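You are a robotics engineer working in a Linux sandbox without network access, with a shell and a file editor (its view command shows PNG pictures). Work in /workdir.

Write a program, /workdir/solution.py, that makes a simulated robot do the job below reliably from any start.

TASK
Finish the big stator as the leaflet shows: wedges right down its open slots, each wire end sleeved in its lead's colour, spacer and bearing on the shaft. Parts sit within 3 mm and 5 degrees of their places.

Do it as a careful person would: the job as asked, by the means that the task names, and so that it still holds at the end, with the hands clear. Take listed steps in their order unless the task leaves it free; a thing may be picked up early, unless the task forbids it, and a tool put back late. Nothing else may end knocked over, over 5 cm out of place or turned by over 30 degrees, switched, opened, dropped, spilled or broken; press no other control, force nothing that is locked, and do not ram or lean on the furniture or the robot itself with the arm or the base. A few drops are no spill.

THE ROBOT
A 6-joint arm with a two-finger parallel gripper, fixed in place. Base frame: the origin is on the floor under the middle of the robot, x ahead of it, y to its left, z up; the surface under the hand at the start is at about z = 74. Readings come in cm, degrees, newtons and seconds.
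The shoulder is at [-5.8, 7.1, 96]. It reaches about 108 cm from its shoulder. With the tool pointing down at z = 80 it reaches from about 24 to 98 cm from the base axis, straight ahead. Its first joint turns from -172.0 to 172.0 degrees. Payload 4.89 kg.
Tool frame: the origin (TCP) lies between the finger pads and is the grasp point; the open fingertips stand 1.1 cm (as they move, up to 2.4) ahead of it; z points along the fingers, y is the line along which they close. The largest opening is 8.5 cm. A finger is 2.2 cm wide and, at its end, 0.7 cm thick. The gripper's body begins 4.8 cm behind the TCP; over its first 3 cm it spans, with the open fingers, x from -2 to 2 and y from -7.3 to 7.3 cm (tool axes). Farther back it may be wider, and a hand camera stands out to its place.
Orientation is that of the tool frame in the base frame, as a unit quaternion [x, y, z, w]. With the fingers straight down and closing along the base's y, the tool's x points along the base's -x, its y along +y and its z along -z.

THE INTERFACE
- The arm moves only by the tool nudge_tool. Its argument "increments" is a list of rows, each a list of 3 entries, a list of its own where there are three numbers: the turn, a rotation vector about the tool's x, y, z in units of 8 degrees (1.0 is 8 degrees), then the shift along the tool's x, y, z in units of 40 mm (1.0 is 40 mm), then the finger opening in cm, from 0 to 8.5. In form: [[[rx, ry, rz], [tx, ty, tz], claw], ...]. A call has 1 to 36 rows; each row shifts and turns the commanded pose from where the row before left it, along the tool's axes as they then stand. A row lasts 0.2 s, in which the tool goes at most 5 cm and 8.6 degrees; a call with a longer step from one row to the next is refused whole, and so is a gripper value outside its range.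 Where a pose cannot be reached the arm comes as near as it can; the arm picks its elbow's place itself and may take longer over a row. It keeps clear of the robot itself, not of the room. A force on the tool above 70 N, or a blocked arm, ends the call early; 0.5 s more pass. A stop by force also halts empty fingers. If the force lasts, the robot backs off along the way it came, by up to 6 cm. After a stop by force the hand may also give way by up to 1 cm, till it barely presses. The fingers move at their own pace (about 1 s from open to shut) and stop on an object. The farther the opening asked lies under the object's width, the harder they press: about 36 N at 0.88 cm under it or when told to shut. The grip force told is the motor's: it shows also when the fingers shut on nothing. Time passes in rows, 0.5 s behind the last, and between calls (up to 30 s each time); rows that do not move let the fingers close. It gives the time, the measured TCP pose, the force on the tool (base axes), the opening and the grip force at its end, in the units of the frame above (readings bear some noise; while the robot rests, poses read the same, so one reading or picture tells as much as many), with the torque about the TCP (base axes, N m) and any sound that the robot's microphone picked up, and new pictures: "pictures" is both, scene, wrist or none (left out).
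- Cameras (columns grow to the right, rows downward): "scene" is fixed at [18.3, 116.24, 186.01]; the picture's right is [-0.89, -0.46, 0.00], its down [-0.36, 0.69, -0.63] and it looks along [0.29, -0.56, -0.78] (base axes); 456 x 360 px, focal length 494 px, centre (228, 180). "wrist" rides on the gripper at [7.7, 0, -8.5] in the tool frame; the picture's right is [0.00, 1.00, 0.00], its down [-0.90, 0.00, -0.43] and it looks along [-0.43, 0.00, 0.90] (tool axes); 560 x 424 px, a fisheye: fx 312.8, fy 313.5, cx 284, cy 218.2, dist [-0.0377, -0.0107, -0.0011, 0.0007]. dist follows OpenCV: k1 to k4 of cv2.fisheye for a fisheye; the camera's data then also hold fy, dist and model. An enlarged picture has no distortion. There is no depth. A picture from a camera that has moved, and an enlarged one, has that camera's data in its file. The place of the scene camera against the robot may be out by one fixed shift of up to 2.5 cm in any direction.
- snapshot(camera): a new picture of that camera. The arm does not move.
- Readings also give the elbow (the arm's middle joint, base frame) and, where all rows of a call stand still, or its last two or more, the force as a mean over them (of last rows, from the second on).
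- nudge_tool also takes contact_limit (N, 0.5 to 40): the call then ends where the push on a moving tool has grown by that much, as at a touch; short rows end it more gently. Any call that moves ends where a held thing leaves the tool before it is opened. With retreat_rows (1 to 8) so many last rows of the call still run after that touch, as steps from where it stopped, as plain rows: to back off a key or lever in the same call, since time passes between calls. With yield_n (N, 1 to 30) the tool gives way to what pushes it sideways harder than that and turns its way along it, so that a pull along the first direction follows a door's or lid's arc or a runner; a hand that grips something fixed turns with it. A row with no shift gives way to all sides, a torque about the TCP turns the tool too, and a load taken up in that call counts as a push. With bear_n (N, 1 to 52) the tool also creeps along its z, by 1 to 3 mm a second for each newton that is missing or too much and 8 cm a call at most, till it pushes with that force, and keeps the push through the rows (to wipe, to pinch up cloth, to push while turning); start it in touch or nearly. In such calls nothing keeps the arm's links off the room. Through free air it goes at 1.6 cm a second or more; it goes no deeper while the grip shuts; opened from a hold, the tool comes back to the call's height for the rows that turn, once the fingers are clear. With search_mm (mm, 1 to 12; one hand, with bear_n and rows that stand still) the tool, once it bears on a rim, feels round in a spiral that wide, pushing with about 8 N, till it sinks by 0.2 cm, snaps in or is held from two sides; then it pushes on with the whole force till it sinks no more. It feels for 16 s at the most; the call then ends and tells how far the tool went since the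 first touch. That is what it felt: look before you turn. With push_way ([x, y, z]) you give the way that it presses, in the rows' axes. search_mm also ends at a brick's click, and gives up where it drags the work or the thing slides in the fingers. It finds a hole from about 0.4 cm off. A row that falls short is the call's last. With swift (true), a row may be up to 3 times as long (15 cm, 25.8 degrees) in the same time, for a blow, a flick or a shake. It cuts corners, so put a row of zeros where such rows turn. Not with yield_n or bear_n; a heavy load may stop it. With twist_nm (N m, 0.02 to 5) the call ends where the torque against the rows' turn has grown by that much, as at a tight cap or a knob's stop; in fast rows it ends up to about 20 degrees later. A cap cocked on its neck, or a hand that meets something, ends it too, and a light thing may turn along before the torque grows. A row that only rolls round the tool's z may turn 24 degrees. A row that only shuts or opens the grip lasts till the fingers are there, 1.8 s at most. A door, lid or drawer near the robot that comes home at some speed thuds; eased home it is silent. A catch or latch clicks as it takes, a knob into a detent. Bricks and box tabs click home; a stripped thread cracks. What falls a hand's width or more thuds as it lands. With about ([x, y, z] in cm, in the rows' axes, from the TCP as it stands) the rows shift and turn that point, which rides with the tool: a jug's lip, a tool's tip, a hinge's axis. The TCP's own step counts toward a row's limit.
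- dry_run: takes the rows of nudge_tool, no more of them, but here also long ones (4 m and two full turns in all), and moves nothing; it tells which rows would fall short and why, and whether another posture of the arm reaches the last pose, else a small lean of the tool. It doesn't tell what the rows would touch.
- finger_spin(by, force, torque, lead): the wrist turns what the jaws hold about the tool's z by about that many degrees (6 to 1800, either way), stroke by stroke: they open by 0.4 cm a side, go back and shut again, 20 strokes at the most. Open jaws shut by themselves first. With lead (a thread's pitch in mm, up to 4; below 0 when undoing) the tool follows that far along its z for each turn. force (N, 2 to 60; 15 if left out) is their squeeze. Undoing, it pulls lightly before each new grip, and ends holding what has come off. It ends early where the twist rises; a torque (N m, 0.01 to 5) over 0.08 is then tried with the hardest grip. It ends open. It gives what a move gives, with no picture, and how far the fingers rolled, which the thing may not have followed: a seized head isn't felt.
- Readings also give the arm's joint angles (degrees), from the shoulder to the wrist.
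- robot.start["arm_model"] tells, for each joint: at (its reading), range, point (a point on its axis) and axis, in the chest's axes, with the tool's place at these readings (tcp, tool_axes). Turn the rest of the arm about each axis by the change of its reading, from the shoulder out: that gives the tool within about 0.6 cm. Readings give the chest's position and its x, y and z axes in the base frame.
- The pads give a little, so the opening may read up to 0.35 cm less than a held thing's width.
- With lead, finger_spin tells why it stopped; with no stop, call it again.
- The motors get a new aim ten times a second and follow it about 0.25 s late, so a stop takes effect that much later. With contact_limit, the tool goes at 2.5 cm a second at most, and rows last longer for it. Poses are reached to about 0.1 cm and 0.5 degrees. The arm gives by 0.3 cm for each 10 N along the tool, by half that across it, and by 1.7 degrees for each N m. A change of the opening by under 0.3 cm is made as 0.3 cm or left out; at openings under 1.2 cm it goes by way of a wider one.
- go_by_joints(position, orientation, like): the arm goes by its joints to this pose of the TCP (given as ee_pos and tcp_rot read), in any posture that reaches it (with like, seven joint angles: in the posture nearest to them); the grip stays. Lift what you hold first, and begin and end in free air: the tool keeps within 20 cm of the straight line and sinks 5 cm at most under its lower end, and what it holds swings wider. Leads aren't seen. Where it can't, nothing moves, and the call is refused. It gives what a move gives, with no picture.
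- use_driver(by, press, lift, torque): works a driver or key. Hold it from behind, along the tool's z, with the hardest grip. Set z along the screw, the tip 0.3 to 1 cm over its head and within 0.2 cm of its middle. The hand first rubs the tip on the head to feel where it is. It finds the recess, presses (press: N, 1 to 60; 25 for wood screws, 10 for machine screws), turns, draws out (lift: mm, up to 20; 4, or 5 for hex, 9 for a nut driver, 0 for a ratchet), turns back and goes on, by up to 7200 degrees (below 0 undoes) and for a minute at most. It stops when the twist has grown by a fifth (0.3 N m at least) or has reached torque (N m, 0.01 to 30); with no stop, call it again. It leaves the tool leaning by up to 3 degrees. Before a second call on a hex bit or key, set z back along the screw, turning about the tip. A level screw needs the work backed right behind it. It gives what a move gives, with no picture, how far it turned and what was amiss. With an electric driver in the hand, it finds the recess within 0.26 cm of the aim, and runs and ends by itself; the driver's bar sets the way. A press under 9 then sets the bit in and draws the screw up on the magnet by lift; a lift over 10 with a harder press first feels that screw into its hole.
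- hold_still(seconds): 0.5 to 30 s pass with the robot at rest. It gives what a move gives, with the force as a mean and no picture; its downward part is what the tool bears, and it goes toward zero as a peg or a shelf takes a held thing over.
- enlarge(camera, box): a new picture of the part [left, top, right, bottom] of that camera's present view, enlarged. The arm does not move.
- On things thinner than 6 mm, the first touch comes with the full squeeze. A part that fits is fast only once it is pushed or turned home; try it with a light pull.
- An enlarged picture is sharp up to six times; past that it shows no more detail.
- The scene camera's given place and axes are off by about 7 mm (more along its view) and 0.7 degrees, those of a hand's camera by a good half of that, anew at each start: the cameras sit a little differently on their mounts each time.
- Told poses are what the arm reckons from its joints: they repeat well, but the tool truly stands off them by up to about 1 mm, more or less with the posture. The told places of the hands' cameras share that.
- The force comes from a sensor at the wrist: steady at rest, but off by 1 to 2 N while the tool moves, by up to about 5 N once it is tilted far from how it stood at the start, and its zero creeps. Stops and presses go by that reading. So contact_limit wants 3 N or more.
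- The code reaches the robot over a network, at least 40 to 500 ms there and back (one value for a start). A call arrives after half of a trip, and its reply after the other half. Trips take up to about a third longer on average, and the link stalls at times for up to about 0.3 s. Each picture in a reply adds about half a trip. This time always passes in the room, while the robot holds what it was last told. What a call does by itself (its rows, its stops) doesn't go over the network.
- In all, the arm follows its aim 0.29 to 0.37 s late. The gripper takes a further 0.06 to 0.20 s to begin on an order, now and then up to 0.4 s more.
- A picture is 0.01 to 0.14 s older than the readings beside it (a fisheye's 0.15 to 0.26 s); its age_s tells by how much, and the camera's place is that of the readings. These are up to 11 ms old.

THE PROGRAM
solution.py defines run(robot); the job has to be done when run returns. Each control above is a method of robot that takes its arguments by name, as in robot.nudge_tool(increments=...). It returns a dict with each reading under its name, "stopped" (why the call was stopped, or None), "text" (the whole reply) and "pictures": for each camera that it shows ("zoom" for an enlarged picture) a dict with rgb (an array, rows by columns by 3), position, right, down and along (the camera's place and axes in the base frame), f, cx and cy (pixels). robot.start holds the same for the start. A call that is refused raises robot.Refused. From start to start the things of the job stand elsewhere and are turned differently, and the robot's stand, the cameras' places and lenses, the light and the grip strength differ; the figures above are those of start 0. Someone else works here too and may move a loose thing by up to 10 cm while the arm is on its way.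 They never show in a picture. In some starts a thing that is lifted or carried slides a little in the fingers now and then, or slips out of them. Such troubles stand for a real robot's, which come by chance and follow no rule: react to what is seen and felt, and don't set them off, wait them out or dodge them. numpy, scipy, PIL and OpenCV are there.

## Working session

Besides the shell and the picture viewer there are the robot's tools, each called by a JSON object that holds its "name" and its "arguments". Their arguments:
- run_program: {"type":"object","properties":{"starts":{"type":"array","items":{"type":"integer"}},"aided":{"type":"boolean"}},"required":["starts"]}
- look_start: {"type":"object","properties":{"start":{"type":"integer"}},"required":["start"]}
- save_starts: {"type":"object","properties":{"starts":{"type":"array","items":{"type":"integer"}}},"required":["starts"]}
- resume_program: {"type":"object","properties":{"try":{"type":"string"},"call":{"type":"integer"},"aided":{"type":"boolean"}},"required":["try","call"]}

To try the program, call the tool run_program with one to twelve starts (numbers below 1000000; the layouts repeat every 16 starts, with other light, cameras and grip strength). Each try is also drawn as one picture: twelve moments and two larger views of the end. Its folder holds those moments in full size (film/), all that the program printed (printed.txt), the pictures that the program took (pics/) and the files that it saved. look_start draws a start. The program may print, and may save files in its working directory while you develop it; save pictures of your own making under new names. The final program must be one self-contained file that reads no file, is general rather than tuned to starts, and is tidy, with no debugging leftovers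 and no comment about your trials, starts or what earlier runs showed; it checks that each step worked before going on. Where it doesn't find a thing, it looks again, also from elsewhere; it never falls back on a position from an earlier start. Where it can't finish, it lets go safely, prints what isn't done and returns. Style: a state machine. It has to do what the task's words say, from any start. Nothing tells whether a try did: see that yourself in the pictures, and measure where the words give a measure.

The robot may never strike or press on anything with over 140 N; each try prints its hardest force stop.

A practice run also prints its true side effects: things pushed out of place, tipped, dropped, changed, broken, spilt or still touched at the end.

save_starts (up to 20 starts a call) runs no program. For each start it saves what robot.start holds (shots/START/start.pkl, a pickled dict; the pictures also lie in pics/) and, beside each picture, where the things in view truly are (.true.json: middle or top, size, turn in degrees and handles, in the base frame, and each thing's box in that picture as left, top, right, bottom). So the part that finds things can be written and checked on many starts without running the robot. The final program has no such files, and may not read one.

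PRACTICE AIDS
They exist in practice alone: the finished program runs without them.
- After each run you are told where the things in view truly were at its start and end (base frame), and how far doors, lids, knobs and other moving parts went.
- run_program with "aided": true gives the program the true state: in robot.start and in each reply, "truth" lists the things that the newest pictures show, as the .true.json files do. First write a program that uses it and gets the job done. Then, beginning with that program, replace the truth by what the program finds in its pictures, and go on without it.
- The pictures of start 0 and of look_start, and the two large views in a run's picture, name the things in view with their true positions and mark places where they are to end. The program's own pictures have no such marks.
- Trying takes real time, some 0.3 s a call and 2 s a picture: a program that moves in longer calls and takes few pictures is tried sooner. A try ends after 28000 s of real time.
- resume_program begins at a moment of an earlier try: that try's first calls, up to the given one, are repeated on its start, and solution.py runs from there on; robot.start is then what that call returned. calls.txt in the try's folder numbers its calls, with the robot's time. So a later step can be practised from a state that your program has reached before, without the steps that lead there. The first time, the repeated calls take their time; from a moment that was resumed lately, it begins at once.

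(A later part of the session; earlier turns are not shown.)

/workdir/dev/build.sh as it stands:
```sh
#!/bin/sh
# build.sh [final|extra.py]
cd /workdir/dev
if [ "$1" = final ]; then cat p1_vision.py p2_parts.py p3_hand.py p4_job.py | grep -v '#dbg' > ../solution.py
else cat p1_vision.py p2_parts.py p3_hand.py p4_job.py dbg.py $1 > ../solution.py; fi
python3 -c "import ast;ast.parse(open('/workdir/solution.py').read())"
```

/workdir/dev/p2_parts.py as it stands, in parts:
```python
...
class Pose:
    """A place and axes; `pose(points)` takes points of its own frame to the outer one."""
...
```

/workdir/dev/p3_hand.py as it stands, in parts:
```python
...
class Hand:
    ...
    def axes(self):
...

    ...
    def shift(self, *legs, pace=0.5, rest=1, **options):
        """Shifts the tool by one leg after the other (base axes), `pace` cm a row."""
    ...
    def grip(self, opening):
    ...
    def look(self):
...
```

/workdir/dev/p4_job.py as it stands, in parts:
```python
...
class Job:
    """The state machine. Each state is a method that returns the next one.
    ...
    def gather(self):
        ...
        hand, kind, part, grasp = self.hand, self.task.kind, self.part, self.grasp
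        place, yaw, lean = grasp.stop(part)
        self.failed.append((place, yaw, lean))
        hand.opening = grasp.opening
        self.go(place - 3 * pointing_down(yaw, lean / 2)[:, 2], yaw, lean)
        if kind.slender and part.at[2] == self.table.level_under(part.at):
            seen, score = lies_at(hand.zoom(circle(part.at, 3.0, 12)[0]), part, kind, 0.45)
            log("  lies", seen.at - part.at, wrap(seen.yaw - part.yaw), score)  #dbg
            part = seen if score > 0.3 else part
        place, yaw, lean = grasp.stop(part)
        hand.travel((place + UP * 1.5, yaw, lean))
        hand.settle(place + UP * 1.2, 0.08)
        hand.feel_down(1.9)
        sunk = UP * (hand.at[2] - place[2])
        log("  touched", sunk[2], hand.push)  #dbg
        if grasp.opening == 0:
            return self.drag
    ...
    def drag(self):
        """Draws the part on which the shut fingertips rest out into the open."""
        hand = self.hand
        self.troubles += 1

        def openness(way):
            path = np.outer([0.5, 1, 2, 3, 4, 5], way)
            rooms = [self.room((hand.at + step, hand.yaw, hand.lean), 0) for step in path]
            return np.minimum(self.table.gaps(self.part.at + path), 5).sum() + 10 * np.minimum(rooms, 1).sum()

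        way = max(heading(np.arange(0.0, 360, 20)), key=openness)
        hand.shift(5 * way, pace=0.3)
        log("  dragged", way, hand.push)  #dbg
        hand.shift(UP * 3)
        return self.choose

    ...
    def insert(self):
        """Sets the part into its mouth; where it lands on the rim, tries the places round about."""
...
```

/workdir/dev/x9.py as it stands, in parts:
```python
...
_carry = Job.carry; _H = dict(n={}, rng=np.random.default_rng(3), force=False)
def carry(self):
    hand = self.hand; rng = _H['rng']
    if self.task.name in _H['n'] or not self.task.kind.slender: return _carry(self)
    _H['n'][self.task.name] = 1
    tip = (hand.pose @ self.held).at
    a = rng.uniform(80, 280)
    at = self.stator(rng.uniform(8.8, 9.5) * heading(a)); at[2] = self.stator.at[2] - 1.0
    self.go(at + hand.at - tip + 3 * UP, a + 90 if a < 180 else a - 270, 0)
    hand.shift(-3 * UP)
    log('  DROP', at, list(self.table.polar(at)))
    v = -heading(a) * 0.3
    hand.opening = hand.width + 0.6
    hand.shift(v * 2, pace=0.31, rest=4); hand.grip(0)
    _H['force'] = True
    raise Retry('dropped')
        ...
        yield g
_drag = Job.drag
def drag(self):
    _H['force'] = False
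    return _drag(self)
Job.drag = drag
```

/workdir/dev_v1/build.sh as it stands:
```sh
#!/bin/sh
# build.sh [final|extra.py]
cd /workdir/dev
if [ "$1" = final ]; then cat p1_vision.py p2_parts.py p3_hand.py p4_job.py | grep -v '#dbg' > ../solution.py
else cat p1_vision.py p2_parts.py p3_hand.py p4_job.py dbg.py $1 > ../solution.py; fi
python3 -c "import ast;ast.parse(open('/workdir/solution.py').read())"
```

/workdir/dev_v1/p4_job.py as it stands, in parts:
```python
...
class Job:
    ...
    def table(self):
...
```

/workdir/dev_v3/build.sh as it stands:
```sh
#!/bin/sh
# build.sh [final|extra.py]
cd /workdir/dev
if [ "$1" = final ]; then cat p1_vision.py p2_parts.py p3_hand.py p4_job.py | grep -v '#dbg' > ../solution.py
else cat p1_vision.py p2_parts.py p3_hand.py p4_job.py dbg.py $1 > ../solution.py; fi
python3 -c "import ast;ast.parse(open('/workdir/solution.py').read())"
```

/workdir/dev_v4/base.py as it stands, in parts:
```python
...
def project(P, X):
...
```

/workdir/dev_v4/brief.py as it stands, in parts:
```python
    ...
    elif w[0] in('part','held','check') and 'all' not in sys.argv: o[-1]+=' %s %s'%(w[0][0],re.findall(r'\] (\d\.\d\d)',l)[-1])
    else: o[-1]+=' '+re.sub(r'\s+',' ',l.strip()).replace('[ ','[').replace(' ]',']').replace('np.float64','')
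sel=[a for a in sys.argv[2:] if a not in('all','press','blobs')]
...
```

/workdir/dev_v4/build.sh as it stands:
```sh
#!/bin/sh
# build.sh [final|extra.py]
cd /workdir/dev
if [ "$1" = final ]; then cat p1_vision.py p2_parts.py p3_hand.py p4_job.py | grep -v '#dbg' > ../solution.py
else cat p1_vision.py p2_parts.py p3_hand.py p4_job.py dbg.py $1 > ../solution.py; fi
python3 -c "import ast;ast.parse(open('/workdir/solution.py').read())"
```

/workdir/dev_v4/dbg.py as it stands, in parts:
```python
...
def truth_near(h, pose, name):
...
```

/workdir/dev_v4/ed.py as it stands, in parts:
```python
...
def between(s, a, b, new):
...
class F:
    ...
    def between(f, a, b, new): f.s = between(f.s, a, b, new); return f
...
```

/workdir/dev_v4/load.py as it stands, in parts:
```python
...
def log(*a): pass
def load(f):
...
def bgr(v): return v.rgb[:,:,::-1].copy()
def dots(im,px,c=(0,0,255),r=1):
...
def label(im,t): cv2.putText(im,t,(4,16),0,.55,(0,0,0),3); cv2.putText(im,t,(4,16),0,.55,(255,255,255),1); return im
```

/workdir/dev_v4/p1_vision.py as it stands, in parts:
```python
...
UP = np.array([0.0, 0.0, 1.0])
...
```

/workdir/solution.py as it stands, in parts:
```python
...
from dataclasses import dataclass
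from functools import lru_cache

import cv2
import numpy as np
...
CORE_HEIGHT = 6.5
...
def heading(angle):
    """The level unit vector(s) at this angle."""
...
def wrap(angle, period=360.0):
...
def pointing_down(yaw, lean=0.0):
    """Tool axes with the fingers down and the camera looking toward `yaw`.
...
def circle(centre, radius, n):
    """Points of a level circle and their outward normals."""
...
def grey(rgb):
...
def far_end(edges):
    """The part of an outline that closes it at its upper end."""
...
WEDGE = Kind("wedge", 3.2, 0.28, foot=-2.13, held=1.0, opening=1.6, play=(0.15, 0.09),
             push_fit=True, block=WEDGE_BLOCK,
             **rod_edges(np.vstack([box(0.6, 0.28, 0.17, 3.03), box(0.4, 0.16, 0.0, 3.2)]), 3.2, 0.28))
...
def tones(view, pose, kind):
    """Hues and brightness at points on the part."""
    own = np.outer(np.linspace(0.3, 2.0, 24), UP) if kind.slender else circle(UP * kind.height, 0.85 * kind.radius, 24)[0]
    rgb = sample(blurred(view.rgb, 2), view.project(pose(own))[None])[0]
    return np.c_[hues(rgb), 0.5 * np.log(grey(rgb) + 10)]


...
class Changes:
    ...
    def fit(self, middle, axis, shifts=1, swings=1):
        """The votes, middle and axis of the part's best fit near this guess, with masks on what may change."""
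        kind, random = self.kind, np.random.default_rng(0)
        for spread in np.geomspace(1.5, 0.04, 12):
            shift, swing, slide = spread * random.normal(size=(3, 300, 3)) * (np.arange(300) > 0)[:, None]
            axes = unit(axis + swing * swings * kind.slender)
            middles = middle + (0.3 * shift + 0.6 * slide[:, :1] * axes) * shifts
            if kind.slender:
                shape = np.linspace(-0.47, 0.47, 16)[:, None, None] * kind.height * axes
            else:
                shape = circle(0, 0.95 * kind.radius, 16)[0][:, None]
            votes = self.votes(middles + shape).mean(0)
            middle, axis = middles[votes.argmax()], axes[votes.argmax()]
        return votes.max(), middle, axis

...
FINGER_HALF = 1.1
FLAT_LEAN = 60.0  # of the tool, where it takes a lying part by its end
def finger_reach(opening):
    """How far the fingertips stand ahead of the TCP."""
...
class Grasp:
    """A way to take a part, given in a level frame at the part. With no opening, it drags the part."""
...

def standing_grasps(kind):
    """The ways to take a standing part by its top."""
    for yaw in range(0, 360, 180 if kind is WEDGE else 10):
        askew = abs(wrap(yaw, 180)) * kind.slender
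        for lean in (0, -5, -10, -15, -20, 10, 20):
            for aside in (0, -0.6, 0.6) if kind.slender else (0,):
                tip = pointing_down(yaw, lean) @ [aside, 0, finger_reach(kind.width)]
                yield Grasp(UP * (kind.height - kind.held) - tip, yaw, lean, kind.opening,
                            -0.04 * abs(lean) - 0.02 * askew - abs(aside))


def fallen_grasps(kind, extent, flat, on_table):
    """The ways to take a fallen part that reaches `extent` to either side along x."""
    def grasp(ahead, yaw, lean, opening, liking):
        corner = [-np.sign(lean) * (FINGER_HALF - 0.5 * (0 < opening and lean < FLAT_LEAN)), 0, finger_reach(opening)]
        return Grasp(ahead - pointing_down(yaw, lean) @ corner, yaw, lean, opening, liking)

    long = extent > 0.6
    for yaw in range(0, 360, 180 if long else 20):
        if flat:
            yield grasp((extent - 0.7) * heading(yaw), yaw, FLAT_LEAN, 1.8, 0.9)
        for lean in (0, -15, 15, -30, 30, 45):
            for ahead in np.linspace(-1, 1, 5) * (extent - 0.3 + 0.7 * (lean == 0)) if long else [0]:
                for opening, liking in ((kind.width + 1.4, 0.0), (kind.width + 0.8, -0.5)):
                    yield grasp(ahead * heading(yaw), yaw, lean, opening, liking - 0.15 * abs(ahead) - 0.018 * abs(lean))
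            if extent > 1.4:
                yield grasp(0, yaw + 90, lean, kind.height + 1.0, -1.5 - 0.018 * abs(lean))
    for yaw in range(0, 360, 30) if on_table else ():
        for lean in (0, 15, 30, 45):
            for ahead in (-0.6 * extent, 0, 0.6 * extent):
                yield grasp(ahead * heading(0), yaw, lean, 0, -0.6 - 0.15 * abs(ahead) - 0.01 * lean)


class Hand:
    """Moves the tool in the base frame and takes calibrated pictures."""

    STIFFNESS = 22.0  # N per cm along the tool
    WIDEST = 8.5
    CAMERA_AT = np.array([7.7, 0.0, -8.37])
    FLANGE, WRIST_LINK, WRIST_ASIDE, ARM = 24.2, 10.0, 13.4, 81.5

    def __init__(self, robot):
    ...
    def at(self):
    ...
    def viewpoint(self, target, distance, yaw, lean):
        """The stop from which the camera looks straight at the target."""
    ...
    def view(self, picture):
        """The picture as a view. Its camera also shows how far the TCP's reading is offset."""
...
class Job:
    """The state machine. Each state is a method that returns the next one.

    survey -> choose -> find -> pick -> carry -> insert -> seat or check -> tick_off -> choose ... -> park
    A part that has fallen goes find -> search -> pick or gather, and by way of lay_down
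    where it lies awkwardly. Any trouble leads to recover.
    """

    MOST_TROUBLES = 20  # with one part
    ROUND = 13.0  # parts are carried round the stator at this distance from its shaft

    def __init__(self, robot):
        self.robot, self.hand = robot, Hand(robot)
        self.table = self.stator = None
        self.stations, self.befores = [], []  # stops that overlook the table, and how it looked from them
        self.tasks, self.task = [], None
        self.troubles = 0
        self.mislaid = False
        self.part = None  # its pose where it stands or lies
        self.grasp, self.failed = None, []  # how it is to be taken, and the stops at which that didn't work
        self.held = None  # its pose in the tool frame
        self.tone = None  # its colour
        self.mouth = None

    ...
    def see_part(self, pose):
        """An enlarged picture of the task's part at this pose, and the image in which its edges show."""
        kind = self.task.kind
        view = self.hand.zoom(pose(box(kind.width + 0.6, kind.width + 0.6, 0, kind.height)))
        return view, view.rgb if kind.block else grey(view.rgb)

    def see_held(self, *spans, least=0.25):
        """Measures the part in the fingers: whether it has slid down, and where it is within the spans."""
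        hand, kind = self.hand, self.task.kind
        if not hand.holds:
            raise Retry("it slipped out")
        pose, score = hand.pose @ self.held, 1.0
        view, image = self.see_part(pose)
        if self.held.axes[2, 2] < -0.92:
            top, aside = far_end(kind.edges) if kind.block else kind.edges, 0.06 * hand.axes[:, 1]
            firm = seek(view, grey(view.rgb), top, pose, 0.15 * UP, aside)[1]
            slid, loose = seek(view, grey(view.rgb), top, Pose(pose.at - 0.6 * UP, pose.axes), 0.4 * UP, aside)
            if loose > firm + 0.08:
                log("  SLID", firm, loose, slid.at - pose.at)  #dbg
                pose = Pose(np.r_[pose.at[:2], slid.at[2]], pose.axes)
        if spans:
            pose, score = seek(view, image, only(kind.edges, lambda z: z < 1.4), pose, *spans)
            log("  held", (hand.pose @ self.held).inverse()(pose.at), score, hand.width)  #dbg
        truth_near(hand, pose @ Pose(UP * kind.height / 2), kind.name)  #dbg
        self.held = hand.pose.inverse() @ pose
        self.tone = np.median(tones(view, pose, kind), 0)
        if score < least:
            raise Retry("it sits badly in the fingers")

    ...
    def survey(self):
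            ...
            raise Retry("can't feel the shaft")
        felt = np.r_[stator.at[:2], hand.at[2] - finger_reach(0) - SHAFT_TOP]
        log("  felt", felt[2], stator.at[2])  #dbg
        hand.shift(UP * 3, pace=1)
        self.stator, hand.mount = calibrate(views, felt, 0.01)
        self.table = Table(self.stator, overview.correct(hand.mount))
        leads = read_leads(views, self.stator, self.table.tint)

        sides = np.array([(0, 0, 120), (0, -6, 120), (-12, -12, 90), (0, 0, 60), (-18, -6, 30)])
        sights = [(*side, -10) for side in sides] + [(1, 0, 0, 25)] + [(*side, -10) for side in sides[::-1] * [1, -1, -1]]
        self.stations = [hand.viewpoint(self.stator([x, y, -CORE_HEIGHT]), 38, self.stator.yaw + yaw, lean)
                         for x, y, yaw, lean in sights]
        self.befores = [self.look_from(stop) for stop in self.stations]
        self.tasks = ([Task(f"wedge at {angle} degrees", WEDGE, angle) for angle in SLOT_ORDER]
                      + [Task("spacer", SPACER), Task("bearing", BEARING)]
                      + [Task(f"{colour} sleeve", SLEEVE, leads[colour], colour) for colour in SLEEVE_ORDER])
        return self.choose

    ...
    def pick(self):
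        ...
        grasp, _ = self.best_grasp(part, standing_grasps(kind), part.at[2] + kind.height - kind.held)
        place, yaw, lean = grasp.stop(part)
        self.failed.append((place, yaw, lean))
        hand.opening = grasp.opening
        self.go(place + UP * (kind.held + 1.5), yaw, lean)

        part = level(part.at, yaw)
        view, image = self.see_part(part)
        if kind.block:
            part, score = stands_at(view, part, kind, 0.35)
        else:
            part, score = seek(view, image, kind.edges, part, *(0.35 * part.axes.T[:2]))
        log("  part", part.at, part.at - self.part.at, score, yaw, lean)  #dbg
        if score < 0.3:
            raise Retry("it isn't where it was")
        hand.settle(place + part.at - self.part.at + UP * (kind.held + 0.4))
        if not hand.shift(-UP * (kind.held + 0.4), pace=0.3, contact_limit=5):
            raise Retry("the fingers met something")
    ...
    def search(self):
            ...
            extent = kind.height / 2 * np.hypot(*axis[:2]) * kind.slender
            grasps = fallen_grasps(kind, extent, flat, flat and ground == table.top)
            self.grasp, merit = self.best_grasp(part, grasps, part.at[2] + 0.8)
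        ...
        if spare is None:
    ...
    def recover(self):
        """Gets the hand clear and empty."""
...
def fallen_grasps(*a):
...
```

```bash
cd /workdir && for s in 35 30; do echo == $s; grep -E "STRAY|dragged|RETRY|  fit [0-9]" runs/028_start$s/log.txt | awk '/STRAY/{n=0} /  fit [0-9]/{n++; if(n>2) next} {print}' | sed -e 's/np.float64//g' -e 's/  */ /g' | grep -v "RETRY dropped" | awk '/ fit /{printf " f%s",$2; next} {printf "\n%s", substr($0,1,75)}' | head -48; done
```

```text
== 35

 STRAY [61.9 40.4 74.3] tilt 90 yaw 88.00 views 6 polar [ 9.23 106.66] f3.72 f1.30
 dragged [-0.77 0.64 0. ] -1.00
 STRAY [61. 42.7 74.3] tilt 90 yaw 86.00 views 7 polar [ 11.69 107.68] f4.23 f1.72
 dragged [-1. 0. 0.] -0.80
 STRAY [60.8 42.7 74.3] tilt 90 yaw 86.00 views 7 polar [ 11.75 108.61]
 STRAY [57.1 63. 76.2] tilt 0 yaw -107.00 views 6 polar [ 32.31 103.41] f4.31 f1.49
 dragged [-1. 0. 0.] -0.20
 STRAY [60.8 42.8 74.3] tilt 90 yaw 85.00 views 7 polar [ 11.85 108.46] f4.21 f1.27
 STRAY [47. 38.4 74.3] tilt 90 yaw -142.00 views 9 polar [ 18.82 158.78] f6.05 f6.04
 STRAY [58.4 25. 74.1] tilt 90 yaw -147.00 views 8 polar [ 8.97 227.04] f5.07 f1.12
 STRAY [58.4 25. 74.1] tilt 90 yaw -147.00 views 8 polar [ 8.97 227.04]
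 STRAY [66.2 39.9 74.1] tilt 90 yaw -119.00 views 6 polar [ 8.51 78.8 ] f5.08 f3.90
 dragged [0.17 0.98 0. ] -0.70
 STRAY [58.4 25. 74.1] tilt 90 yaw -147.00 views 8 polar [ 8.97 227.04]
 STRAY [66.2 40. 74.1] tilt 90 yaw 108.00 views 6 polar [ 8.61 78.93] f5.08 f3.95
 STRAY [58.4 25. 74.1] tilt 90 yaw -147.00 views 8 polar [ 8.97 227.04]
 STRAY [55.9 33.8 74.3] tilt 90 yaw 175.00 views 7 polar [ 8.92 165.52]
 STRAY [66.2 40. 74.1] tilt 90 yaw 108.00 views 6 polar [ 8.61 78.93] f5.10 f4.85
 dragged [-0.94 0.34 0. ] -0.20
 STRAY [58.4 25. 74.1] tilt 90 yaw -147.00 views 8 polar [ 8.97 227.04]
 STRAY [55.8 33.8 74.3] tilt 90 yaw 175.00 views 7 polar [ 9.01 165.68]
 STRAY [66.2 40. 74.1] tilt 90 yaw 108.00 views 6 polar [ 8.61 78.93] f5.10 f4.88
 dragged [-0.94 0.34 0. ] -0.50
 STRAY [58.6 51.2 76.2] tilt 0 yaw -107.00 views 9 polar [ 20.52 106.91]
 STRAY [58.4 25. 74.1] tilt 90 yaw -147.00 views 11 polar [ 8.97 227.04]
 STRAY [55.2 34. 74.1] tilt 90 yaw 174.00 views 9 polar [ 9.64 165.42]
 STRAY [66.2 40. 74.1] tilt 90 yaw 108.00 views 6 polar [ 8.61 78.93] f5.62 f5.62
 STRAY [58.4 25. 74.1] tilt 90 yaw 50.00 views 8 polar [ 8.97 227.04]
 STRAY [61.1 24.6 74.1] tilt 90 yaw -154.00 views 6 polar [ 7.75 243.87]
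 STRAY [55.2 34. 74.1] tilt 90 yaw 174.00 views 9 polar [ 9.64 165.42]
 STRAY [66.2 40. 74.1] tilt 90 yaw 108.00 views 6 polar [ 8.61 78.93] f5.61 f5.61
 dragged [-0.94 0.34 0. ] -0.20
 STRAY [58.4 25. 74.1] tilt 90 yaw 50.00 views 8 polar [ 8.97 227.04]
 STRAY [61.1 24.6 74.1] tilt 90 yaw -154.00 views 6 polar [ 7.75 243.87]
 STRAY [55.2 34. 74.1] tilt 90 yaw 173.00 views 9 polar [ 9.64 165.42]
 STRAY [66.2 40. 74.1] tilt 90 yaw 108.00 views 6 polar [ 8.61 78.93] f5.69 f5.69
RETRY it isn't in the fingers
 STRAY [58.4 25. 74.1] tilt 90 yaw 50.00 views 11 polar [ 8.97 227.04]
 STRAY [61.1 24.6 74.1] tilt 90 yaw -154.00 views 11 polar [ 7.75 243.87]
 STRAY [55.2 42.4 74.1] tilt 90 yaw 175.00 views 8 polar [ 14.31 130.81]
 STRAY [66.2 40. 74.1] tilt 90 yaw 108.00 views 6 polar [ 8.61 78.93] f6.02 f5.03
 STRAY [58.4 25. 74.1] tilt 90 yaw 50.00 views 11 polar [ 8.97 227.04]
 STRAY [61.1 24.6 74.1] tilt 90 yaw -154.00 views 11 polar [ 7.75 243.87]
 STRAY [66.2 40. 74.1] tilt 90 yaw 108.00 views 6 polar [ 8.61 78.93] f5.06 f3.94
 dragged [-0.94 0.34 0. ] -0.60
 STRAY [58.4 25.1 74.1] tilt 90 yaw -168.00 views 8 polar [ 8.9 226.6]
 STRAY [61.1 24.6 74.1] tilt 90 yaw -154.00 views 6 polar [ 7.75 243.87]
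== 30

 STRAY [63.4 45.4 75.6] tilt 1 yaw 97.00 views 6 polar [ 8.97 96.59] f3.90 f1.82
 STRAY [44.8 48.3 74.1] tilt 90 yaw -38.00 views 10 polar [ 22.91 148.95] f6.88 f6.88
 dragged [1. 0. 0.] -0.90
 STRAY [44.9 48.3 74.1] tilt 90 yaw -38.00 views 10 polar [ 22.83 148.82] f6.90 f1.77
RETRY it isn't in the fingers
 STRAY [36.5 48.8 74.1] tilt 90 yaw -153.00 views 9 polar [ 30.53 156.2 ] f6.88 f1.92
 STRAY [58.4 29.5 74.3] tilt 90 yaw -120.00 views 11 polar [ 9.23 229.18] f4.51 f1.95
 STRAY [58.4 29.5 74.3] tilt 90 yaw -120.00 views 11 polar [ 9.23 229.18]
 STRAY [64. 44. 74.6] tilt 81 yaw -44.00 views 5 polar [ 7.53 93.27] f4.47 f2.34
 STRAY [56.4 39.1 74.1] tilt 90 yaw 86.00 views 11 polar [ 8.45 161.96]
 STRAY [58.4 29.5 74.3] tilt 90 yaw -120.00 views 11 polar [ 9.23 229.18]
 STRAY [64. 44. 74.6] tilt 81 yaw -44.00 views 5 polar [ 7.53 93.27] f5.22 f5.22
 dragged [-0.94 0.34 0. ] -0.40
 STRAY [58.4 29.5 74.3] tilt 90 yaw -120.00 views 7 polar [ 9.23 229.18]
 STRAY [56.2 39.2 74.1] tilt 90 yaw -4.00 views 9 polar [ 8.67 161.74]
 STRAY [64. 44. 74.6] tilt 81 yaw -44.00 views 5 polar [ 7.53 93.27] f5.38 f4.45
 dragged [-0.94 0.34 0. ] 0.00
 STRAY [58.4 29.5 74.3] tilt 90 yaw -120.00 views 11 polar [ 9.23 229.18]
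 STRAY [56. 39.2 74.1] tilt 90 yaw -4.00 views 9 polar [ 8.86 162.15]
 STRAY [54.7 59.4 76.2] tilt 0 yaw -122.00 views 6 polar [ 24.89 113. ]
 STRAY [64. 44. 74.6] tilt 81 yaw -44.00 views 5 polar [ 7.53 93.27] f5.55 f5.55
 STRAY [58.5 30. 75.6] tilt 0 yaw -133.00 views 11 polar [ 8.79 227.55]
 STRAY [58.4 29.5 74.3] tilt 90 yaw -120.00 views 11 polar [ 9.23 229.18]
 STRAY [56. 39.2 74.1] tilt 90 yaw -4.00 views 9 polar [ 8.86 162.15]
 STRAY [64. 44. 74.6] tilt 81 yaw -44.00 views 5 polar [ 7.53 93.27] f5.54 f5.54
 dragged [-0.94 0.34 0. ] -0.50
 STRAY [58.5 30. 75.6] tilt 0 yaw -133.00 views 5 polar [ 8.79 227.55]
 STRAY [58.4 29.5 74.3] tilt 90 yaw -120.00 views 6 polar [ 9.23 229.18]
 STRAY [55.9 39.2 74.1] tilt 90 yaw -4.00 views 9 polar [ 8.95 162.34]
 STRAY [64. 44. 74.6] tilt 81 yaw -44.00 views 5 polar [ 7.53 93.27] f5.57 f4.03
 STRAY [58.5 30. 75.6] tilt 0 yaw -133.00 views 11 polar [ 8.79 227.55]
 STRAY [58.4 29.5 74.3] tilt 90 yaw -120.00 views 11 polar [ 9.23 229.18]
 STRAY [64. 44. 74.6] tilt 81 yaw -44.00 views 5 polar [ 7.53 93.27] f3.87 f2.11
RETRY it sits badly in the fingers
 STRAY [45.3 32.4 74.5] tilt 103 yaw 23.00 views 10 polar [ 19.56 192.04]
 STRAY [46.8 32.9 74.3] tilt 90 yaw -157.00 views 9 polar [ 17.99 191.48]
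 STRAY [64. 44. 74.6] tilt 81 yaw -44.00 views 5 polar [ 7.53 93.27] f5.88 f5.88
 STRAY [43.8 32.8 74.1] tilt 90 yaw -53.00 views 11 polar [ 20.96 190.12]
 STRAY [46.8 32.9 74.3] tilt 90 yaw -157.00 views 10 polar [ 17.99 191.48]
 STRAY [64. 44. 74.6] tilt 81 yaw -44.00 views 5 polar [ 7.53 93.27] f6.63 f5.86
 STRAY [52.4 39.8 74.1] tilt 90 yaw 168.00 views 11 polar [ 12.48 164.59]
 STRAY [46.8 32.9 74.3] tilt 90 yaw -157.00 views 10 polar [ 17.99 191.48]
 STRAY [64. 44. 74.6] tilt 81 yaw -44.00 views 5 polar [ 7.53 93.27] f6.84 f6.84
 dragged [0.17 0.98 0. ] 0.30
 STRAY [52.4 40.1 74.1] tilt 90 yaw 32.00 views 11 polar [ 12.56 163.27]
 STRAY [46.8 32.9 74.3] tilt 90 yaw -157.00 views 10 polar [ 17.99 191.48]
 STRAY [64. 44. 74.6] tilt 81 yaw -44.00 views 5 polar [ 7.53 93.27] f6.85 f6.85
```

```bash
cd /workdir && grep -h -B9 "dragged" runs/028_start30/log.txt | grep -vE "settle|#" | cut -c1-170 | sed 's/  */ /g' | head -24; echo; grep -hE "touched|  grasp|  lies|STATE (drag|lay_down|carry)|RETRY" runs/028_start3[05]/log.txt | grep -v dropped | sed 's/  */ /g' | awk '/grasp/{g=$0; sub(/.*\]/,"",g)} /lies/{l=$NF} /touched/{printf "\n%s | lies %s |%s ->",g,l,$0; l="-"; n=0; next} /STATE|RETRY/{if(n++==0)printf " %s %s %s",$2,$3,$4}' | cut -c1-120
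```

```text
 lies [0.1 0.08 0. ] -0.53 0.65
 . 423 [44.83 48.35 77.85] y52.4 l-0.1 F [ 0.4 -0.2 0.4] w 0.00 
 . 426 [44.74 48.27 77.57] y52.4 l-0.1 F [0.6 0.2 0.3] w 0.00 
 . 428 [44.75 48.26 76.64] y52.4 l-0.1 F [0.7 0.6 1.1] w 0.00 {'contact_limit': 4} stopped in row 9: CONTACT, as far along as the tool got
 touched 0.29 0.80
STATE drag wedge at 60 degrees
 . 433 [49.73 48.35 76.66] y52.4 l-0.1 F [ 0.4 0.7 -0.6] w 0.00 
 dragged [1. 0. 0.] -0.90
--
 lies [-0.16 0.19 0. ] 0.01 0.21
 . 1410 [55.33 39.23 77.95] y174.8 l45.1 F [ 0.8 -0.4 0.9] w 0.00 
 . 1413 [55.41 39.21 77.62] y174.8 l45.1 F [ 0.6 -1. 1.1] w 0.00 
 . 1416 [55.38 39.22 76.74] y174.8 l45.1 F [ 0.8 -0.7 1.7] w 0.00 {'contact_limit': 4} stopped in row 10: CONTACT, as far along as the tool got
 touched 0.30 0.60
STATE drag wedge at 270 degrees
 . 1420 [50.8 41.06 76.74] y174.8 l45.1 F [ 1.8 -0.6 0.7] w 0.00 
 dragged [-0.94 0.34 0. ] -0.40
--
 lies [ 0.27 -0.01 0. ] -12.23 0.22
 . 1552 [55.34 39.69 77.94] y144.2 l45.1 F [ 0.6 -1.3 1.3] w 0.00 
 . 1554 [55.33 39.7 77.64] y144.2 l45.1 F [ 0.9 -0.9 0.6] w 0.00 
 . 1557 [55.31 39.72 76.76] y144.2 l45.1 F [ 0.6 -1.7 2.1] w 0.00 {'contact_limit': 4} stopped in row 10: CONTACT, as far along as the tool got
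 touched 0.32 1.50
STATE drag wedge at 270 degrees

 carry wedge at
 340 30 1.68 merit 1.00 | lies  | touched -0.75 0.00 -> lay_down wedge at
 90 0 0 merit 1.48 | lies 0.65 | touched 0.29 0.80 -> drag wedge at
 0 60.00 1.80 merit 1.37 | lies 0.31 | touched -0.01 0.50 -> it isn't in
 180 60.00 1.80 merit 1.40 | lies 0.71 | touched 0.03 0.50 -> carry wedge at
 270 45 0 merit 1.10 | lies 0.21 | touched 0.30 0.60 -> drag wedge at
 240 45 0 merit 1.12 | lies 0.22 | touched 0.32 1.50 -> drag wedge at
 240 45 0 merit 1.24 | lies 0.20 | touched 0.29 0.20 -> drag wedge at
 0 60.00 1.80 merit 0.20 | lies 0.69 | touched 0.01 0.60 -> carry wedge at
 0 60.00 1.80 merit 0.15 | lies 0.63 | touched 0.03 1.60 -> it sits badly
 0 0 1.68 merit 1.49 | lies 0.69 | touched 0.04 0.80 -> lay_down wedge at
 180 60.00 1.80 merit 1.40 | lies 0.68 | touched 0.02 0.80 -> carry wedge at
 270 0 0 merit 1.43 | lies 0.65 | touched 0.30 0.30 -> drag wedge at
 180 60.00 1.80 merit 1.41 | lies 0.63 | touched 0.01 0.60 -> carry wedge at
 180 60.00 1.80 merit 1.42 | lies 0.66 | touched 0.02 0.70 -> carry wedge at
 90 0 0 merit 1.43 | lies 0.53 | touched 0.66 1.10 -> drag wedge at
 0 60.00 1.80 merit 1.23 | lies 0.55 | touched 0.01 1.10 -> carry wedge at
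 270 45 4.20 merit 0.05 | lies - | touched 0.00 3.00 -> lay_down wedge at
 0 60.00 1.80 merit 1.36 | lies 0.59 | touched 0.02 0.50 -> carry wedge at
 90 0 0 merit 0.68 | lies 0.59 | touched 0.65 1.00 -> drag wedge at
 0 60.00 1.80 merit 0.28 | lies 0.59 | touched 0.01 0.50 -> carry wedge at
 0 45 0 merit -0.02 | lies 0.37 | touched 0.54 0.60 -> drag blue sleeve
 210 45 0 merit 0.26 | lies 0.39 | touched 0.54 1.40 -> drag blue sleeve
 240 45 0 merit 0.17 | lies 0.34 | touched 0.54 0.60 -> drag blue sleeve
 180 60.00 1.80 merit 0.29 | lies 0.60 | touched 0.04 1.00 -> carry blue sleeve
 90 45 0 merit 1.35 | lies 0.23 | touched 0.47 -0.40 -> drag wedge at
 120 0 0 merit 1.35 | lies 0.51 | touched 0.69 1.10 -> drag wedge at
 270 15 0 merit 1.36 | lies 0.40 | touched 0.04 0.80 -> drag wedge at
 180 -30 1.68 merit 1.39 | lies 0.52 | touched 0.28 1.00 -> lay_down wedge at
 180 60.00 1.80 merit 1.39 | lies 0.59 | touched 0.01 1.10 -> carry wedge at
 300 45 0 merit 1.23 | lies 0.21 | touched 0.29 1.00 -> drag wedge at
 60 45 0 merit 1.15 | lies 0.19 | touched 0.67 1.00 -> drag wedge at
 60 45 0 merit 1.31 | lies 0.26 | touched 0.64 0.90 -> drag wedge at
 270 30 0 merit 1.25 | lies 0.36 | touched 0.28 1.00 -> drag wedge at
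 0 60.00 1.80 merit 0.31 | lies 0.36 | touched 0.02 0.80 -> it isn't in
 180 60.00 1.80 merit 0.49 | lies 0.66 | touched 0.02 1.20 -> carry wedge at
 120 45 0 merit 0.53 | lies 0.25 | touched 0.29 0.90 -> drag wedge at
 30 45 0 merit 0.39 | lies 0.30 | touched 0.29 1.30 -> drag wedge at
 270 45 0 merit 0.49 | lies 0.40 | touched 0.29 0.60 -> drag wedge at
 270 45 0 merit 0.31 | lies 0.21 | touched 0.36 0.60 -> drag wedge at
 150 45 0 merit 0.37 | lies 0.46 | touched 0.31 -0.20 -> drag wedge at
 270 0 0 merit 0.15 | lies 0.64 | touched 0.31 1.00 -> drag wedge at
 270 0 0 merit 0.24 | lies 0.64 | touched 0.32 0.90 -> drag wedge at
 270 0 0 merit 0.36 | lies 0.63 | touched 0.31 0.20 -> drag wedge at
 30 45 0 merit 0.64 | lies 0.50 | touched 0.31 0.30 -> drag wedge at
 0 60.00 1.80 merit 0.18 | lies 0.84 | touched 0.02 1.10 -> carry wedge at
 300 0 0 merit 1.47 | lies 0.65 | touched 0.34 -0.10 -> drag wedge at
 180 60.00 1.80 merit 0.80 | lies 0.73 | touched 0.01 0.90 -> carry wedge at
 180 60.00 1.80 merit 0.69 | lies 0.63 | touched 0.05 0.60 -> carry wedge at
 270 0 0 merit 1.44 | lies 0.64 | touched 0.32 0.50 -> drag wedge at
 180 60.00 1.80 merit 1.23 | lies 0.74 | touched 0.03 1.20 -> carry wedge at
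 0 60.00 1.80 merit 0.18 | lies 0.68 | touched 0.01 0.50 -> carry wedge at
 270 0 0 merit 0.72 | lies 0.67 | touched 0.31 0.60 -> drag wedge at
 0 60.00 1.80 merit 0.53 | lies 0.83 | touched 0.02 0.60 -> carry wedge at
 210 0 0 merit 1.47 | lies 0.62 | touched 0.54 -0.20 -> drag red sleeve
 0 0 2.00 merit 1.48 | lies 0.76 | touched 0.04 0.60 -> lay_down red sleeve
 180 60.00 1.80 merit 1.41 | lies 0.77 | touched 0.03 0.70 -> carry red sleeve
```

```bash
cd /workdir && ls -l --time-style=+%T runs/028_start30/v001.pkl runs/028_start30/log.txt runs/028_start35/v001.pkl runs/028_start35/log.txt | awk '{print $6,$7}' && cat > /tmp/e.py <<'EOF'
import sys
sys.path.insert(0,'/workdir/dev'); from ed import *
with F('p4') as f:
    f.sub('''        hand.shift(5 * way, pace=0.3)
''','''        hand.shift(-0.35 * UP, 5 * way, pace=0.2)
''')
with F('x9') as f:
    f.sub("    if self.task.name in _H['n'] or not self.task.kind.slender: return _carry(self)\n","    if not self.task.kind.slender: return None\n    if self.task.name in _H['n']: return _carry(self)\n")
EOF
python3 /tmp/e.py && sh dev/build.sh x9.py && cat > dev/t34.py <<'EOF'
exec(open('/workdir/dev/load.py').read())
import re
ims=[]
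for run in sys.argv[2:]:
    L=open(run+'/log.txt').read().split('\n')
    for i,l in enumerate(L):
        if l.startswith('  lies') and float(l.split()[-1])<float(sys.argv[1]):
            n=L[i-1].split()[1]; v=load(run+'/'+n+'.pkl'); im=bgr(v)
            if abs(v.tool.axes[2,2])>.6 and len(ims)%3: pass
            p=v.ctx['part']; dots(im,v.project(p(np.outer([-1.6,0,1.6],[1,0,0])+[0,0,.15])),r=2)
            label(im,n+' '+' '.join(l.split()[-2:])+' lean %.0f'%np.degrees(np.arccos(-v.tool.axes[2,2]))); ims.append((v.tool.axes[2,2],cv2.resize(im,(330,330))))
ims=[i for _,i in sorted(ims,key=lambda t:-t[0])][:8]
while len(ims)%4: ims.append(ims[0]*0)
cv2.imwrite('m.png',np.vstack([np.hstack(ims[i:i+4]) for i in range(0,len(ims),4)]))
EOF
python3 dev/t34.py 0.38 runs/028_start30 runs/028_start35
```

```text
12:31:16 runs/028_start30/log.txt
11:31:11 runs/028_start30/v001.pkl
12:31:11 runs/028_start35/log.txt
11:31:11 runs/028_start35/v001.pkl
```

View /workdir/m.png

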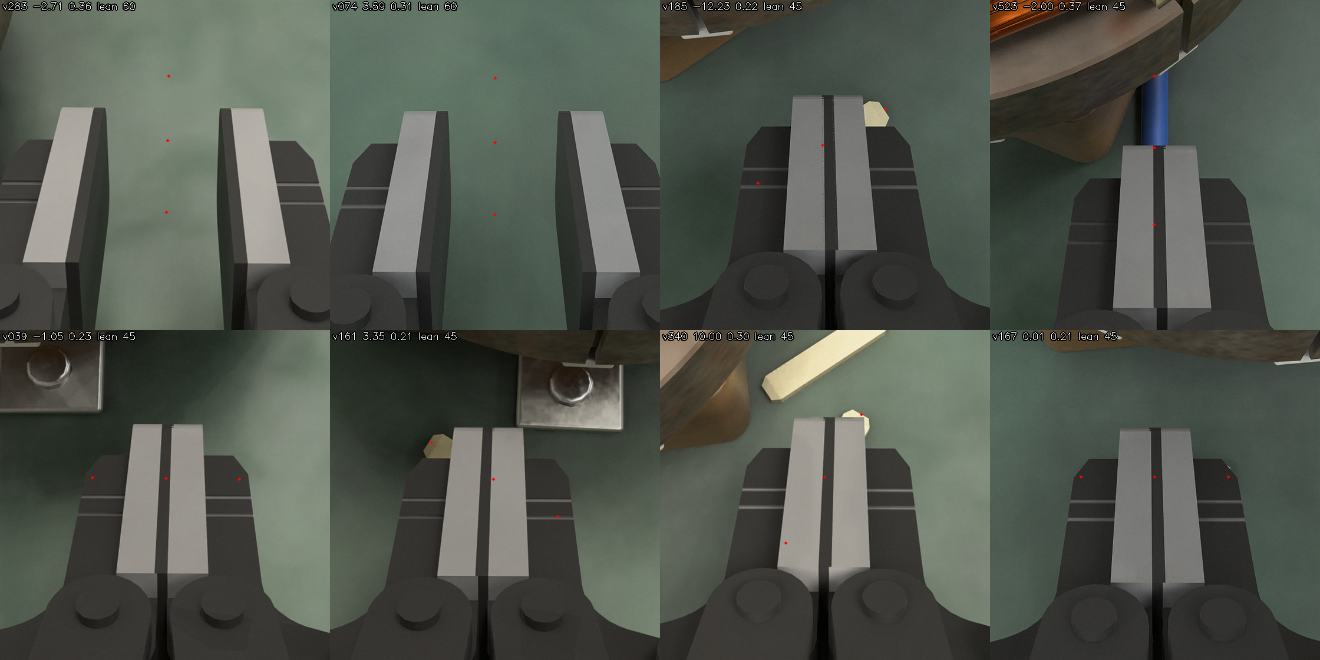

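```bash
cd /workdir && cat > /tmp/e.py <<'EOF'
import sys
sys.path.insert(0,'/workdir/dev'); from ed import *
with F('p4') as f:
    f.sub("part = seen if score > 0.3 else part","part = seen if score > 0.45 else part")
with F('x9') as f:
    f.between("    if not self.task.kind.slender: return None","    tip = (hand","")
    f.between("_drag = Job.drag",None,'''_drag = Job.drag
def drag(self):
    _drag(self)
    self.hand.shift(UP * 4); self.hand.grip(8.5)
    self.hand.look(); truth_near(self.hand, Pose(self.part.at), 'wedge')
    _H['k'] = _H.get('k', 0) + 1
    if _H['k'] >= 5: return None
    if _H['k'] % 2: return self.choose
    self.mislaid = False
    return self.choose
Job.drag = drag
''')
EOF
python3 /tmp/e.py && sh dev/build.sh x9.py
```

```text
(no output)
```

{"name": "run_program", "arguments": {"starts": [35,30], "aided": true}}

```text
start 35: the program ran to its end; ended at 871 s after 435 calls; force stops 0; side effects: none; picture: runs/029_start35/film.png
truly, at the start (base frame, cm): red sleeve middle [49.9, 13.8, 77.3], turned -114.0 degrees; blue sleeve middle [46.8, 6.8, 77.3], turned -114.0 degrees; yellow sleeve middle [51.4, 17.2, 77.3], turned -114.0 degrees; black sleeve middle [48.3, 10.3, 77.3], turned -114.0 degrees; brass spacer middle [72.8, 4.7, 74.5], turned -86.0 degrees; sealed bearing middle [68.5, 14.8, 74.6], turned -49.0 degrees; big unfinished stator middle [64.5, 31.5, 82.1], turned -90.0 degrees; slotted wedge block middle [57.8, 57.1, 74.8], turned -107.0 degrees; sleeve peg block middle [49.1, 12.0, 75.5], turned -114.0 degrees
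truly, at the end (base frame, cm): slot wedge middle [61.1, 14.3, 74.1], turned -119.0 degrees; red sleeve middle [49.9, 13.8, 77.3], turned -114.0 degrees; blue sleeve middle [46.8, 6.8, 77.3], turned -114.0 degrees; yellow sleeve middle [51.4, 17.2, 77.3], turned -114.0 degrees; black sleeve middle [48.3, 10.3, 77.3], turned -114.0 degrees; brass spacer middle [72.8, 4.7, 74.5], turned -86.0 degrees; sealed bearing middle [68.5, 14.8, 74.6], turned -49.0 degrees; sleeve peg block middle [49.1, 12.0, 75.5], turned -114.0 degrees; big unfinished stator middle [64.5, 31.5, 82.1], turned -90.0 degrees; stator leaflet middle [88.8, 41.1, 87.3], turned -94.0 degrees; slotted wedge block middle [57.8, 57.1, 74.8], turned -107.0 degrees
Not done: wedge at 60 degrees, wedge at 90 degrees, wedge at 120 degrees, wedge at 270 degrees, wedge at 150 degrees, wedge at 180 degrees, wedge at 210 degrees, wedge at 240 degrees, spacer, bearing, blue sleeve, red sleeve, black sleeve, yellow sleeve

start 30: the program ran to its end; ended at 945 s after 384 calls; force stops 0; side effects: none; picture: runs/029_start30/film.png
truly, at the start (base frame, cm): red sleeve middle [56.6, 19.6, 77.3], turned -59.0 degrees; blue sleeve middle [60.5, 13.1, 77.3], turned -59.0 degrees; yellow sleeve middle [54.7, 22.9, 77.3], turned -59.0 degrees; black sleeve middle [58.5, 16.3, 77.3], turned -59.0 degrees; brass spacer middle [72.0, 25.4, 74.5], turned -25.0 degrees; sealed bearing middle [73.8, 12.0, 74.6], turned 102.0 degrees
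truly, at the end (base frame, cm): slot wedge middle [59.9, 28.5, 75.6], turned -121.0 degrees; slot wedge middle [60.4, 68.6, 76.2], turned -122.0 degrees; slot wedge middle [58.5, 65.5, 76.2], turned -122.0 degrees; slot wedge middle [56.6, 62.5, 76.2], turned -122.0 degrees; slot wedge middle [54.7, 59.4, 76.2], turned -122.0 degrees; slot wedge middle [42.4, 57.0, 74.1], turned 4.0 degrees; slot wedge middle [63.2, 45.5, 75.6], turned 99.0 degrees; slot wedge middle [60.9, 59.8, 76.2], turned -122.0 degrees; red sleeve middle [56.6, 19.6, 77.3], turned -59.0 degrees; blue sleeve middle [60.5, 13.1, 77.3], turned -59.0 degrees; yellow sleeve middle [54.7, 22.9, 77.3], turned -59.0 degrees; black sleeve middle [58.5, 16.3, 77.3], turned -59.0 degrees; brass spacer middle [72.0, 25.4, 74.5], turned -25.0 degrees; sealed bearing middle [73.8, 12.0, 74.6], turned 102.0 degrees; slotted wedge block middle [59.7, 62.7, 74.8], turned -122.0 degrees; big unfinished stator middle [64.5, 36.5, 82.1], turned -90.0 degrees
Not done: wedge at 60 degrees, wedge at 90 degrees, wedge at 120 degrees, wedge at 270 degrees, wedge at 150 degrees, wedge at 180 degrees, wedge at 210 degrees, wedge at 240 degrees, spacer, bearing, blue sleeve, red sleeve, black sleeve, yellow sleeve
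```

```bash
cd /workdir && grep -hE "touched|  grasp|dragged|RETRY|  truth" runs/029_start3[05]/log.txt | sed 's/  */ /g' | awk '/grasp/{g=$0; sub(/.*\]/,"",g)} /touched/{printf "\n%s |%s ->",g,$0; n=0; next} /dragged|truth|RETRY/{if(n++<2)printf " %s",$0}' | cut -c1-170
```

```text
  truth [0.04 0.01 0.04] tilt 0 yaw -122.00 RETRY dropped
 0 0 0 merit 1.31 | touched 0.33 0.30 ->  dragged [0.5 0.87 0. ] 5.40  truth [2.52 4.3 0.1 ] tilt 90 yaw -171.00
 120 0 0 merit 1.49 | touched 0.03 0.40 ->  dragged [1. 0. 0.] 9.40  truth [-5.75 5. 2.2 ] tilt 0 yaw -122.00
 300 0 0 merit 1.49 | touched 0.32 0.70 ->  dragged [-0.94 0.34 0. ] 7.50  truth [-4.54 1.88 0.1 ] tilt 90 yaw 8.00
 300 0 0 merit 1.50 | touched 0.31 0.20 ->  dragged [-0.77 0.64 0. ] 5.40  truth [-3.7 3.26 0.1 ] tilt 90 yaw 14.00
 120 0 0 merit 1.50 | touched 0.30 0.60 ->  dragged [-0.94 0.34 0. ] 6.70  truth [-4.49 1.75 0.1 ] tilt 90 yaw 4.00
 0 0 0 merit 1.41 | touched 0.31 0.50 ->  dragged [ 0.5 -0.87 0. ] 6.90  truth [ 2.66 -4.2 0.11] tilt 90 yaw -96.00
 180 0 0 merit 1.41 | touched 0.32 -0.30 ->  dragged [-0.5 -0.87 0. ] 5.30  truth [-2.37 -4.29 0.11] tilt 90 yaw -78.00
 300 0 0 merit 1.50 | touched 0.32 0.70 ->  dragged [-0.5 -0.87 0. ] 7.70  truth [-2.49 -4.31 0.11] tilt 90 yaw 152.00
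 300 0 0 merit 1.49 | touched 0.31 0.60 ->  dragged [1. 0. 0.] 7.20  truth [ 4.95 -0.04 0.11] tilt 90 yaw -30.00
 120 0 0 merit 1.49 | touched 0.32 0.70 ->  dragged [-0.17 0.98 0. ] 5.70  truth [-0.77 5. 0.11] tilt 90 yaw -119.00
```

```bash
cd /workdir && cat > /tmp/e.py <<'EOF'
import sys
sys.path.insert(0,'/workdir/dev'); from ed import *
with F('p4') as f:
    f.sub("fallen_grasps(kind, extent, flat, flat and ground == table.top)","fallen_grasps(kind, extent, flat, on_table=part.at[2] < table.top + 0.4)")
    f.sub('''    A part that has fallen goes find -> search -> pick or gather, and by way of lay_down
    where it lies awkwardly. Any trouble leads to recover.''','''    A part that has fallen goes find -> search -> pick or gather, and by way of drag or lay_down
    where it lies awkwardly. Any trouble leads to recover.''')
    f.sub("view.rgb if kind.block else grey(view.rgb)","view.rgb if kind.slender else grey(view.rgb)")
    f.sub("far_end(kind.edges) if kind.block else kind.edges","far_end(kind.edges) if kind.slender else kind.edges")
    f.sub('''        if kind.block:
            part, score = stands_at''','''        if kind.slender:
            part, score = stands_at''')
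    f.between('''        sides = np.array([(0, 0, 120)''','''        self.befores = [''','''        self.stations = [hand.viewpoint(self.stator([x, y, -CORE_HEIGHT]), 38, self.stator.yaw + yaw, lean)
                         for x, y, yaw, lean in self.SIGHTS]
''')
    f.sub('''round the stator at this distance from its shaft
''','''round the stator at this distance from its shaft
    # Views of the table that between them leave no blind spot: x and y in the stator's frame, yaw, lean.
    SIGHTS = ((0, 0, 120, -10), (0, -6, 120, -10), (-12, -12, 90, -10), (0, 0, 60, -10), (-18, -6, 30, -10),
              (1, 0, 0, 25),
              (-18, 6, -30, -10), (0, 0, -60, -10), (-12, 12, -90, -10), (0, 6, -120, -10), (0, 0, -120, -10))
''')
    f.sub("Views of the table that between them leave no blind spot:","Views that show the table all round the stator:")
with F('p3') as f:
    f.between("def fallen_grasps(","class Hand:",'''def fallen_grasps(kind, extent, flat, on_table):
    """The ways to take a fallen part that reaches `extent` to either side along x."""
    def grasp(ahead, yaw, lean, opening, liking):
        inset = 0.5 if opening and lean < FLAT_LEAN else 0.0
        corner = [-np.sign(lean) * (FINGER_HALF - inset), 0, finger_reach(opening)]
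        return Grasp(ahead * heading(0) - pointing_down(yaw, lean) @ corner, yaw, lean, opening, liking)

    long = extent > 0.6
    if flat:
        yield grasp(extent - 0.7, 0, FLAT_LEAN, 1.8, 0.9)
        yield grasp(0.7 - extent, 180, FLAT_LEAN, 1.8, 0.9)
    for yaw, lean in product(range(0, 360, 180 if long else 20), (0, -15, 15, -30, 30, 45)):
        liking = -0.018 * abs(lean)
        for ahead in np.linspace(-1, 1, 5) * (extent - 0.3 + 0.7 * (lean == 0)) if long else [0]:
            yield grasp(ahead, yaw, lean, kind.width + 1.4, liking - 0.15 * abs(ahead))
            yield grasp(ahead, yaw, lean, kind.width + 0.8, liking - 0.15 * abs(ahead) - 0.5)
        if extent > 1.4:
            yield grasp(0, yaw + 90, lean, kind.height + 1.0, liking - 1.5)
    if on_table:
        for yaw, lean, ahead in product(range(0, 360, 30), (0, 15, 30, 45), {-0.6 * extent, 0, 0.6 * extent}):
            yield grasp(ahead, yaw, lean, 0, -0.6 - 0.15 * abs(ahead) - 0.01 * lean)


''')
    f.between("def standing_grasps(","def fallen_grasps(",'''def standing_grasps(kind):
    """The ways to take a standing part by its top."""
    yaws = range(0, 360, 180 if kind is WEDGE else 10)
    for yaw, lean, aside in product(yaws, (0, -5, -10, -15, -20, 10, 20), (0, -0.6, 0.6) if kind.slender else [0]):
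        tip = pointing_down(yaw, lean) @ [aside, 0, finger_reach(kind.width)]
        askew = abs(wrap(yaw, 180)) * kind.slender
        yield Grasp(UP * (kind.height - kind.held) - tip, yaw, lean, kind.opening,
                    -0.04 * abs(lean) - 0.02 * askew - abs(aside))


''')
with F('p1') as f:
    f.sub("from functools import lru_cache\n","from functools import lru_cache\nfrom itertools import product\n")
with F('p2') as f:
    f.sub('''    own = np.outer(np.linspace(0.3, 2.0, 24), UP) if kind.slender else circle(UP * kind.height, 0.85 * kind.radius, 24)[0]
''','''    if kind.slender:
        own = np.outer(np.linspace(0.3, 2.0, 24), UP)
    else:
        own = circle(UP * kind.height, 0.85 * kind.radius, 24)[0]
''')
EOF
python3 /tmp/e.py && sh dev/build.sh final && awk 'length>120{print FILENAME":"NR": "length}' solution.py; python3 -m pyflakes solution.py 2>&1 | head; wc -l solution.py; sh dev/build.sh
```

```text
python3.13: No module named pyflakes
1542 solution.py
```

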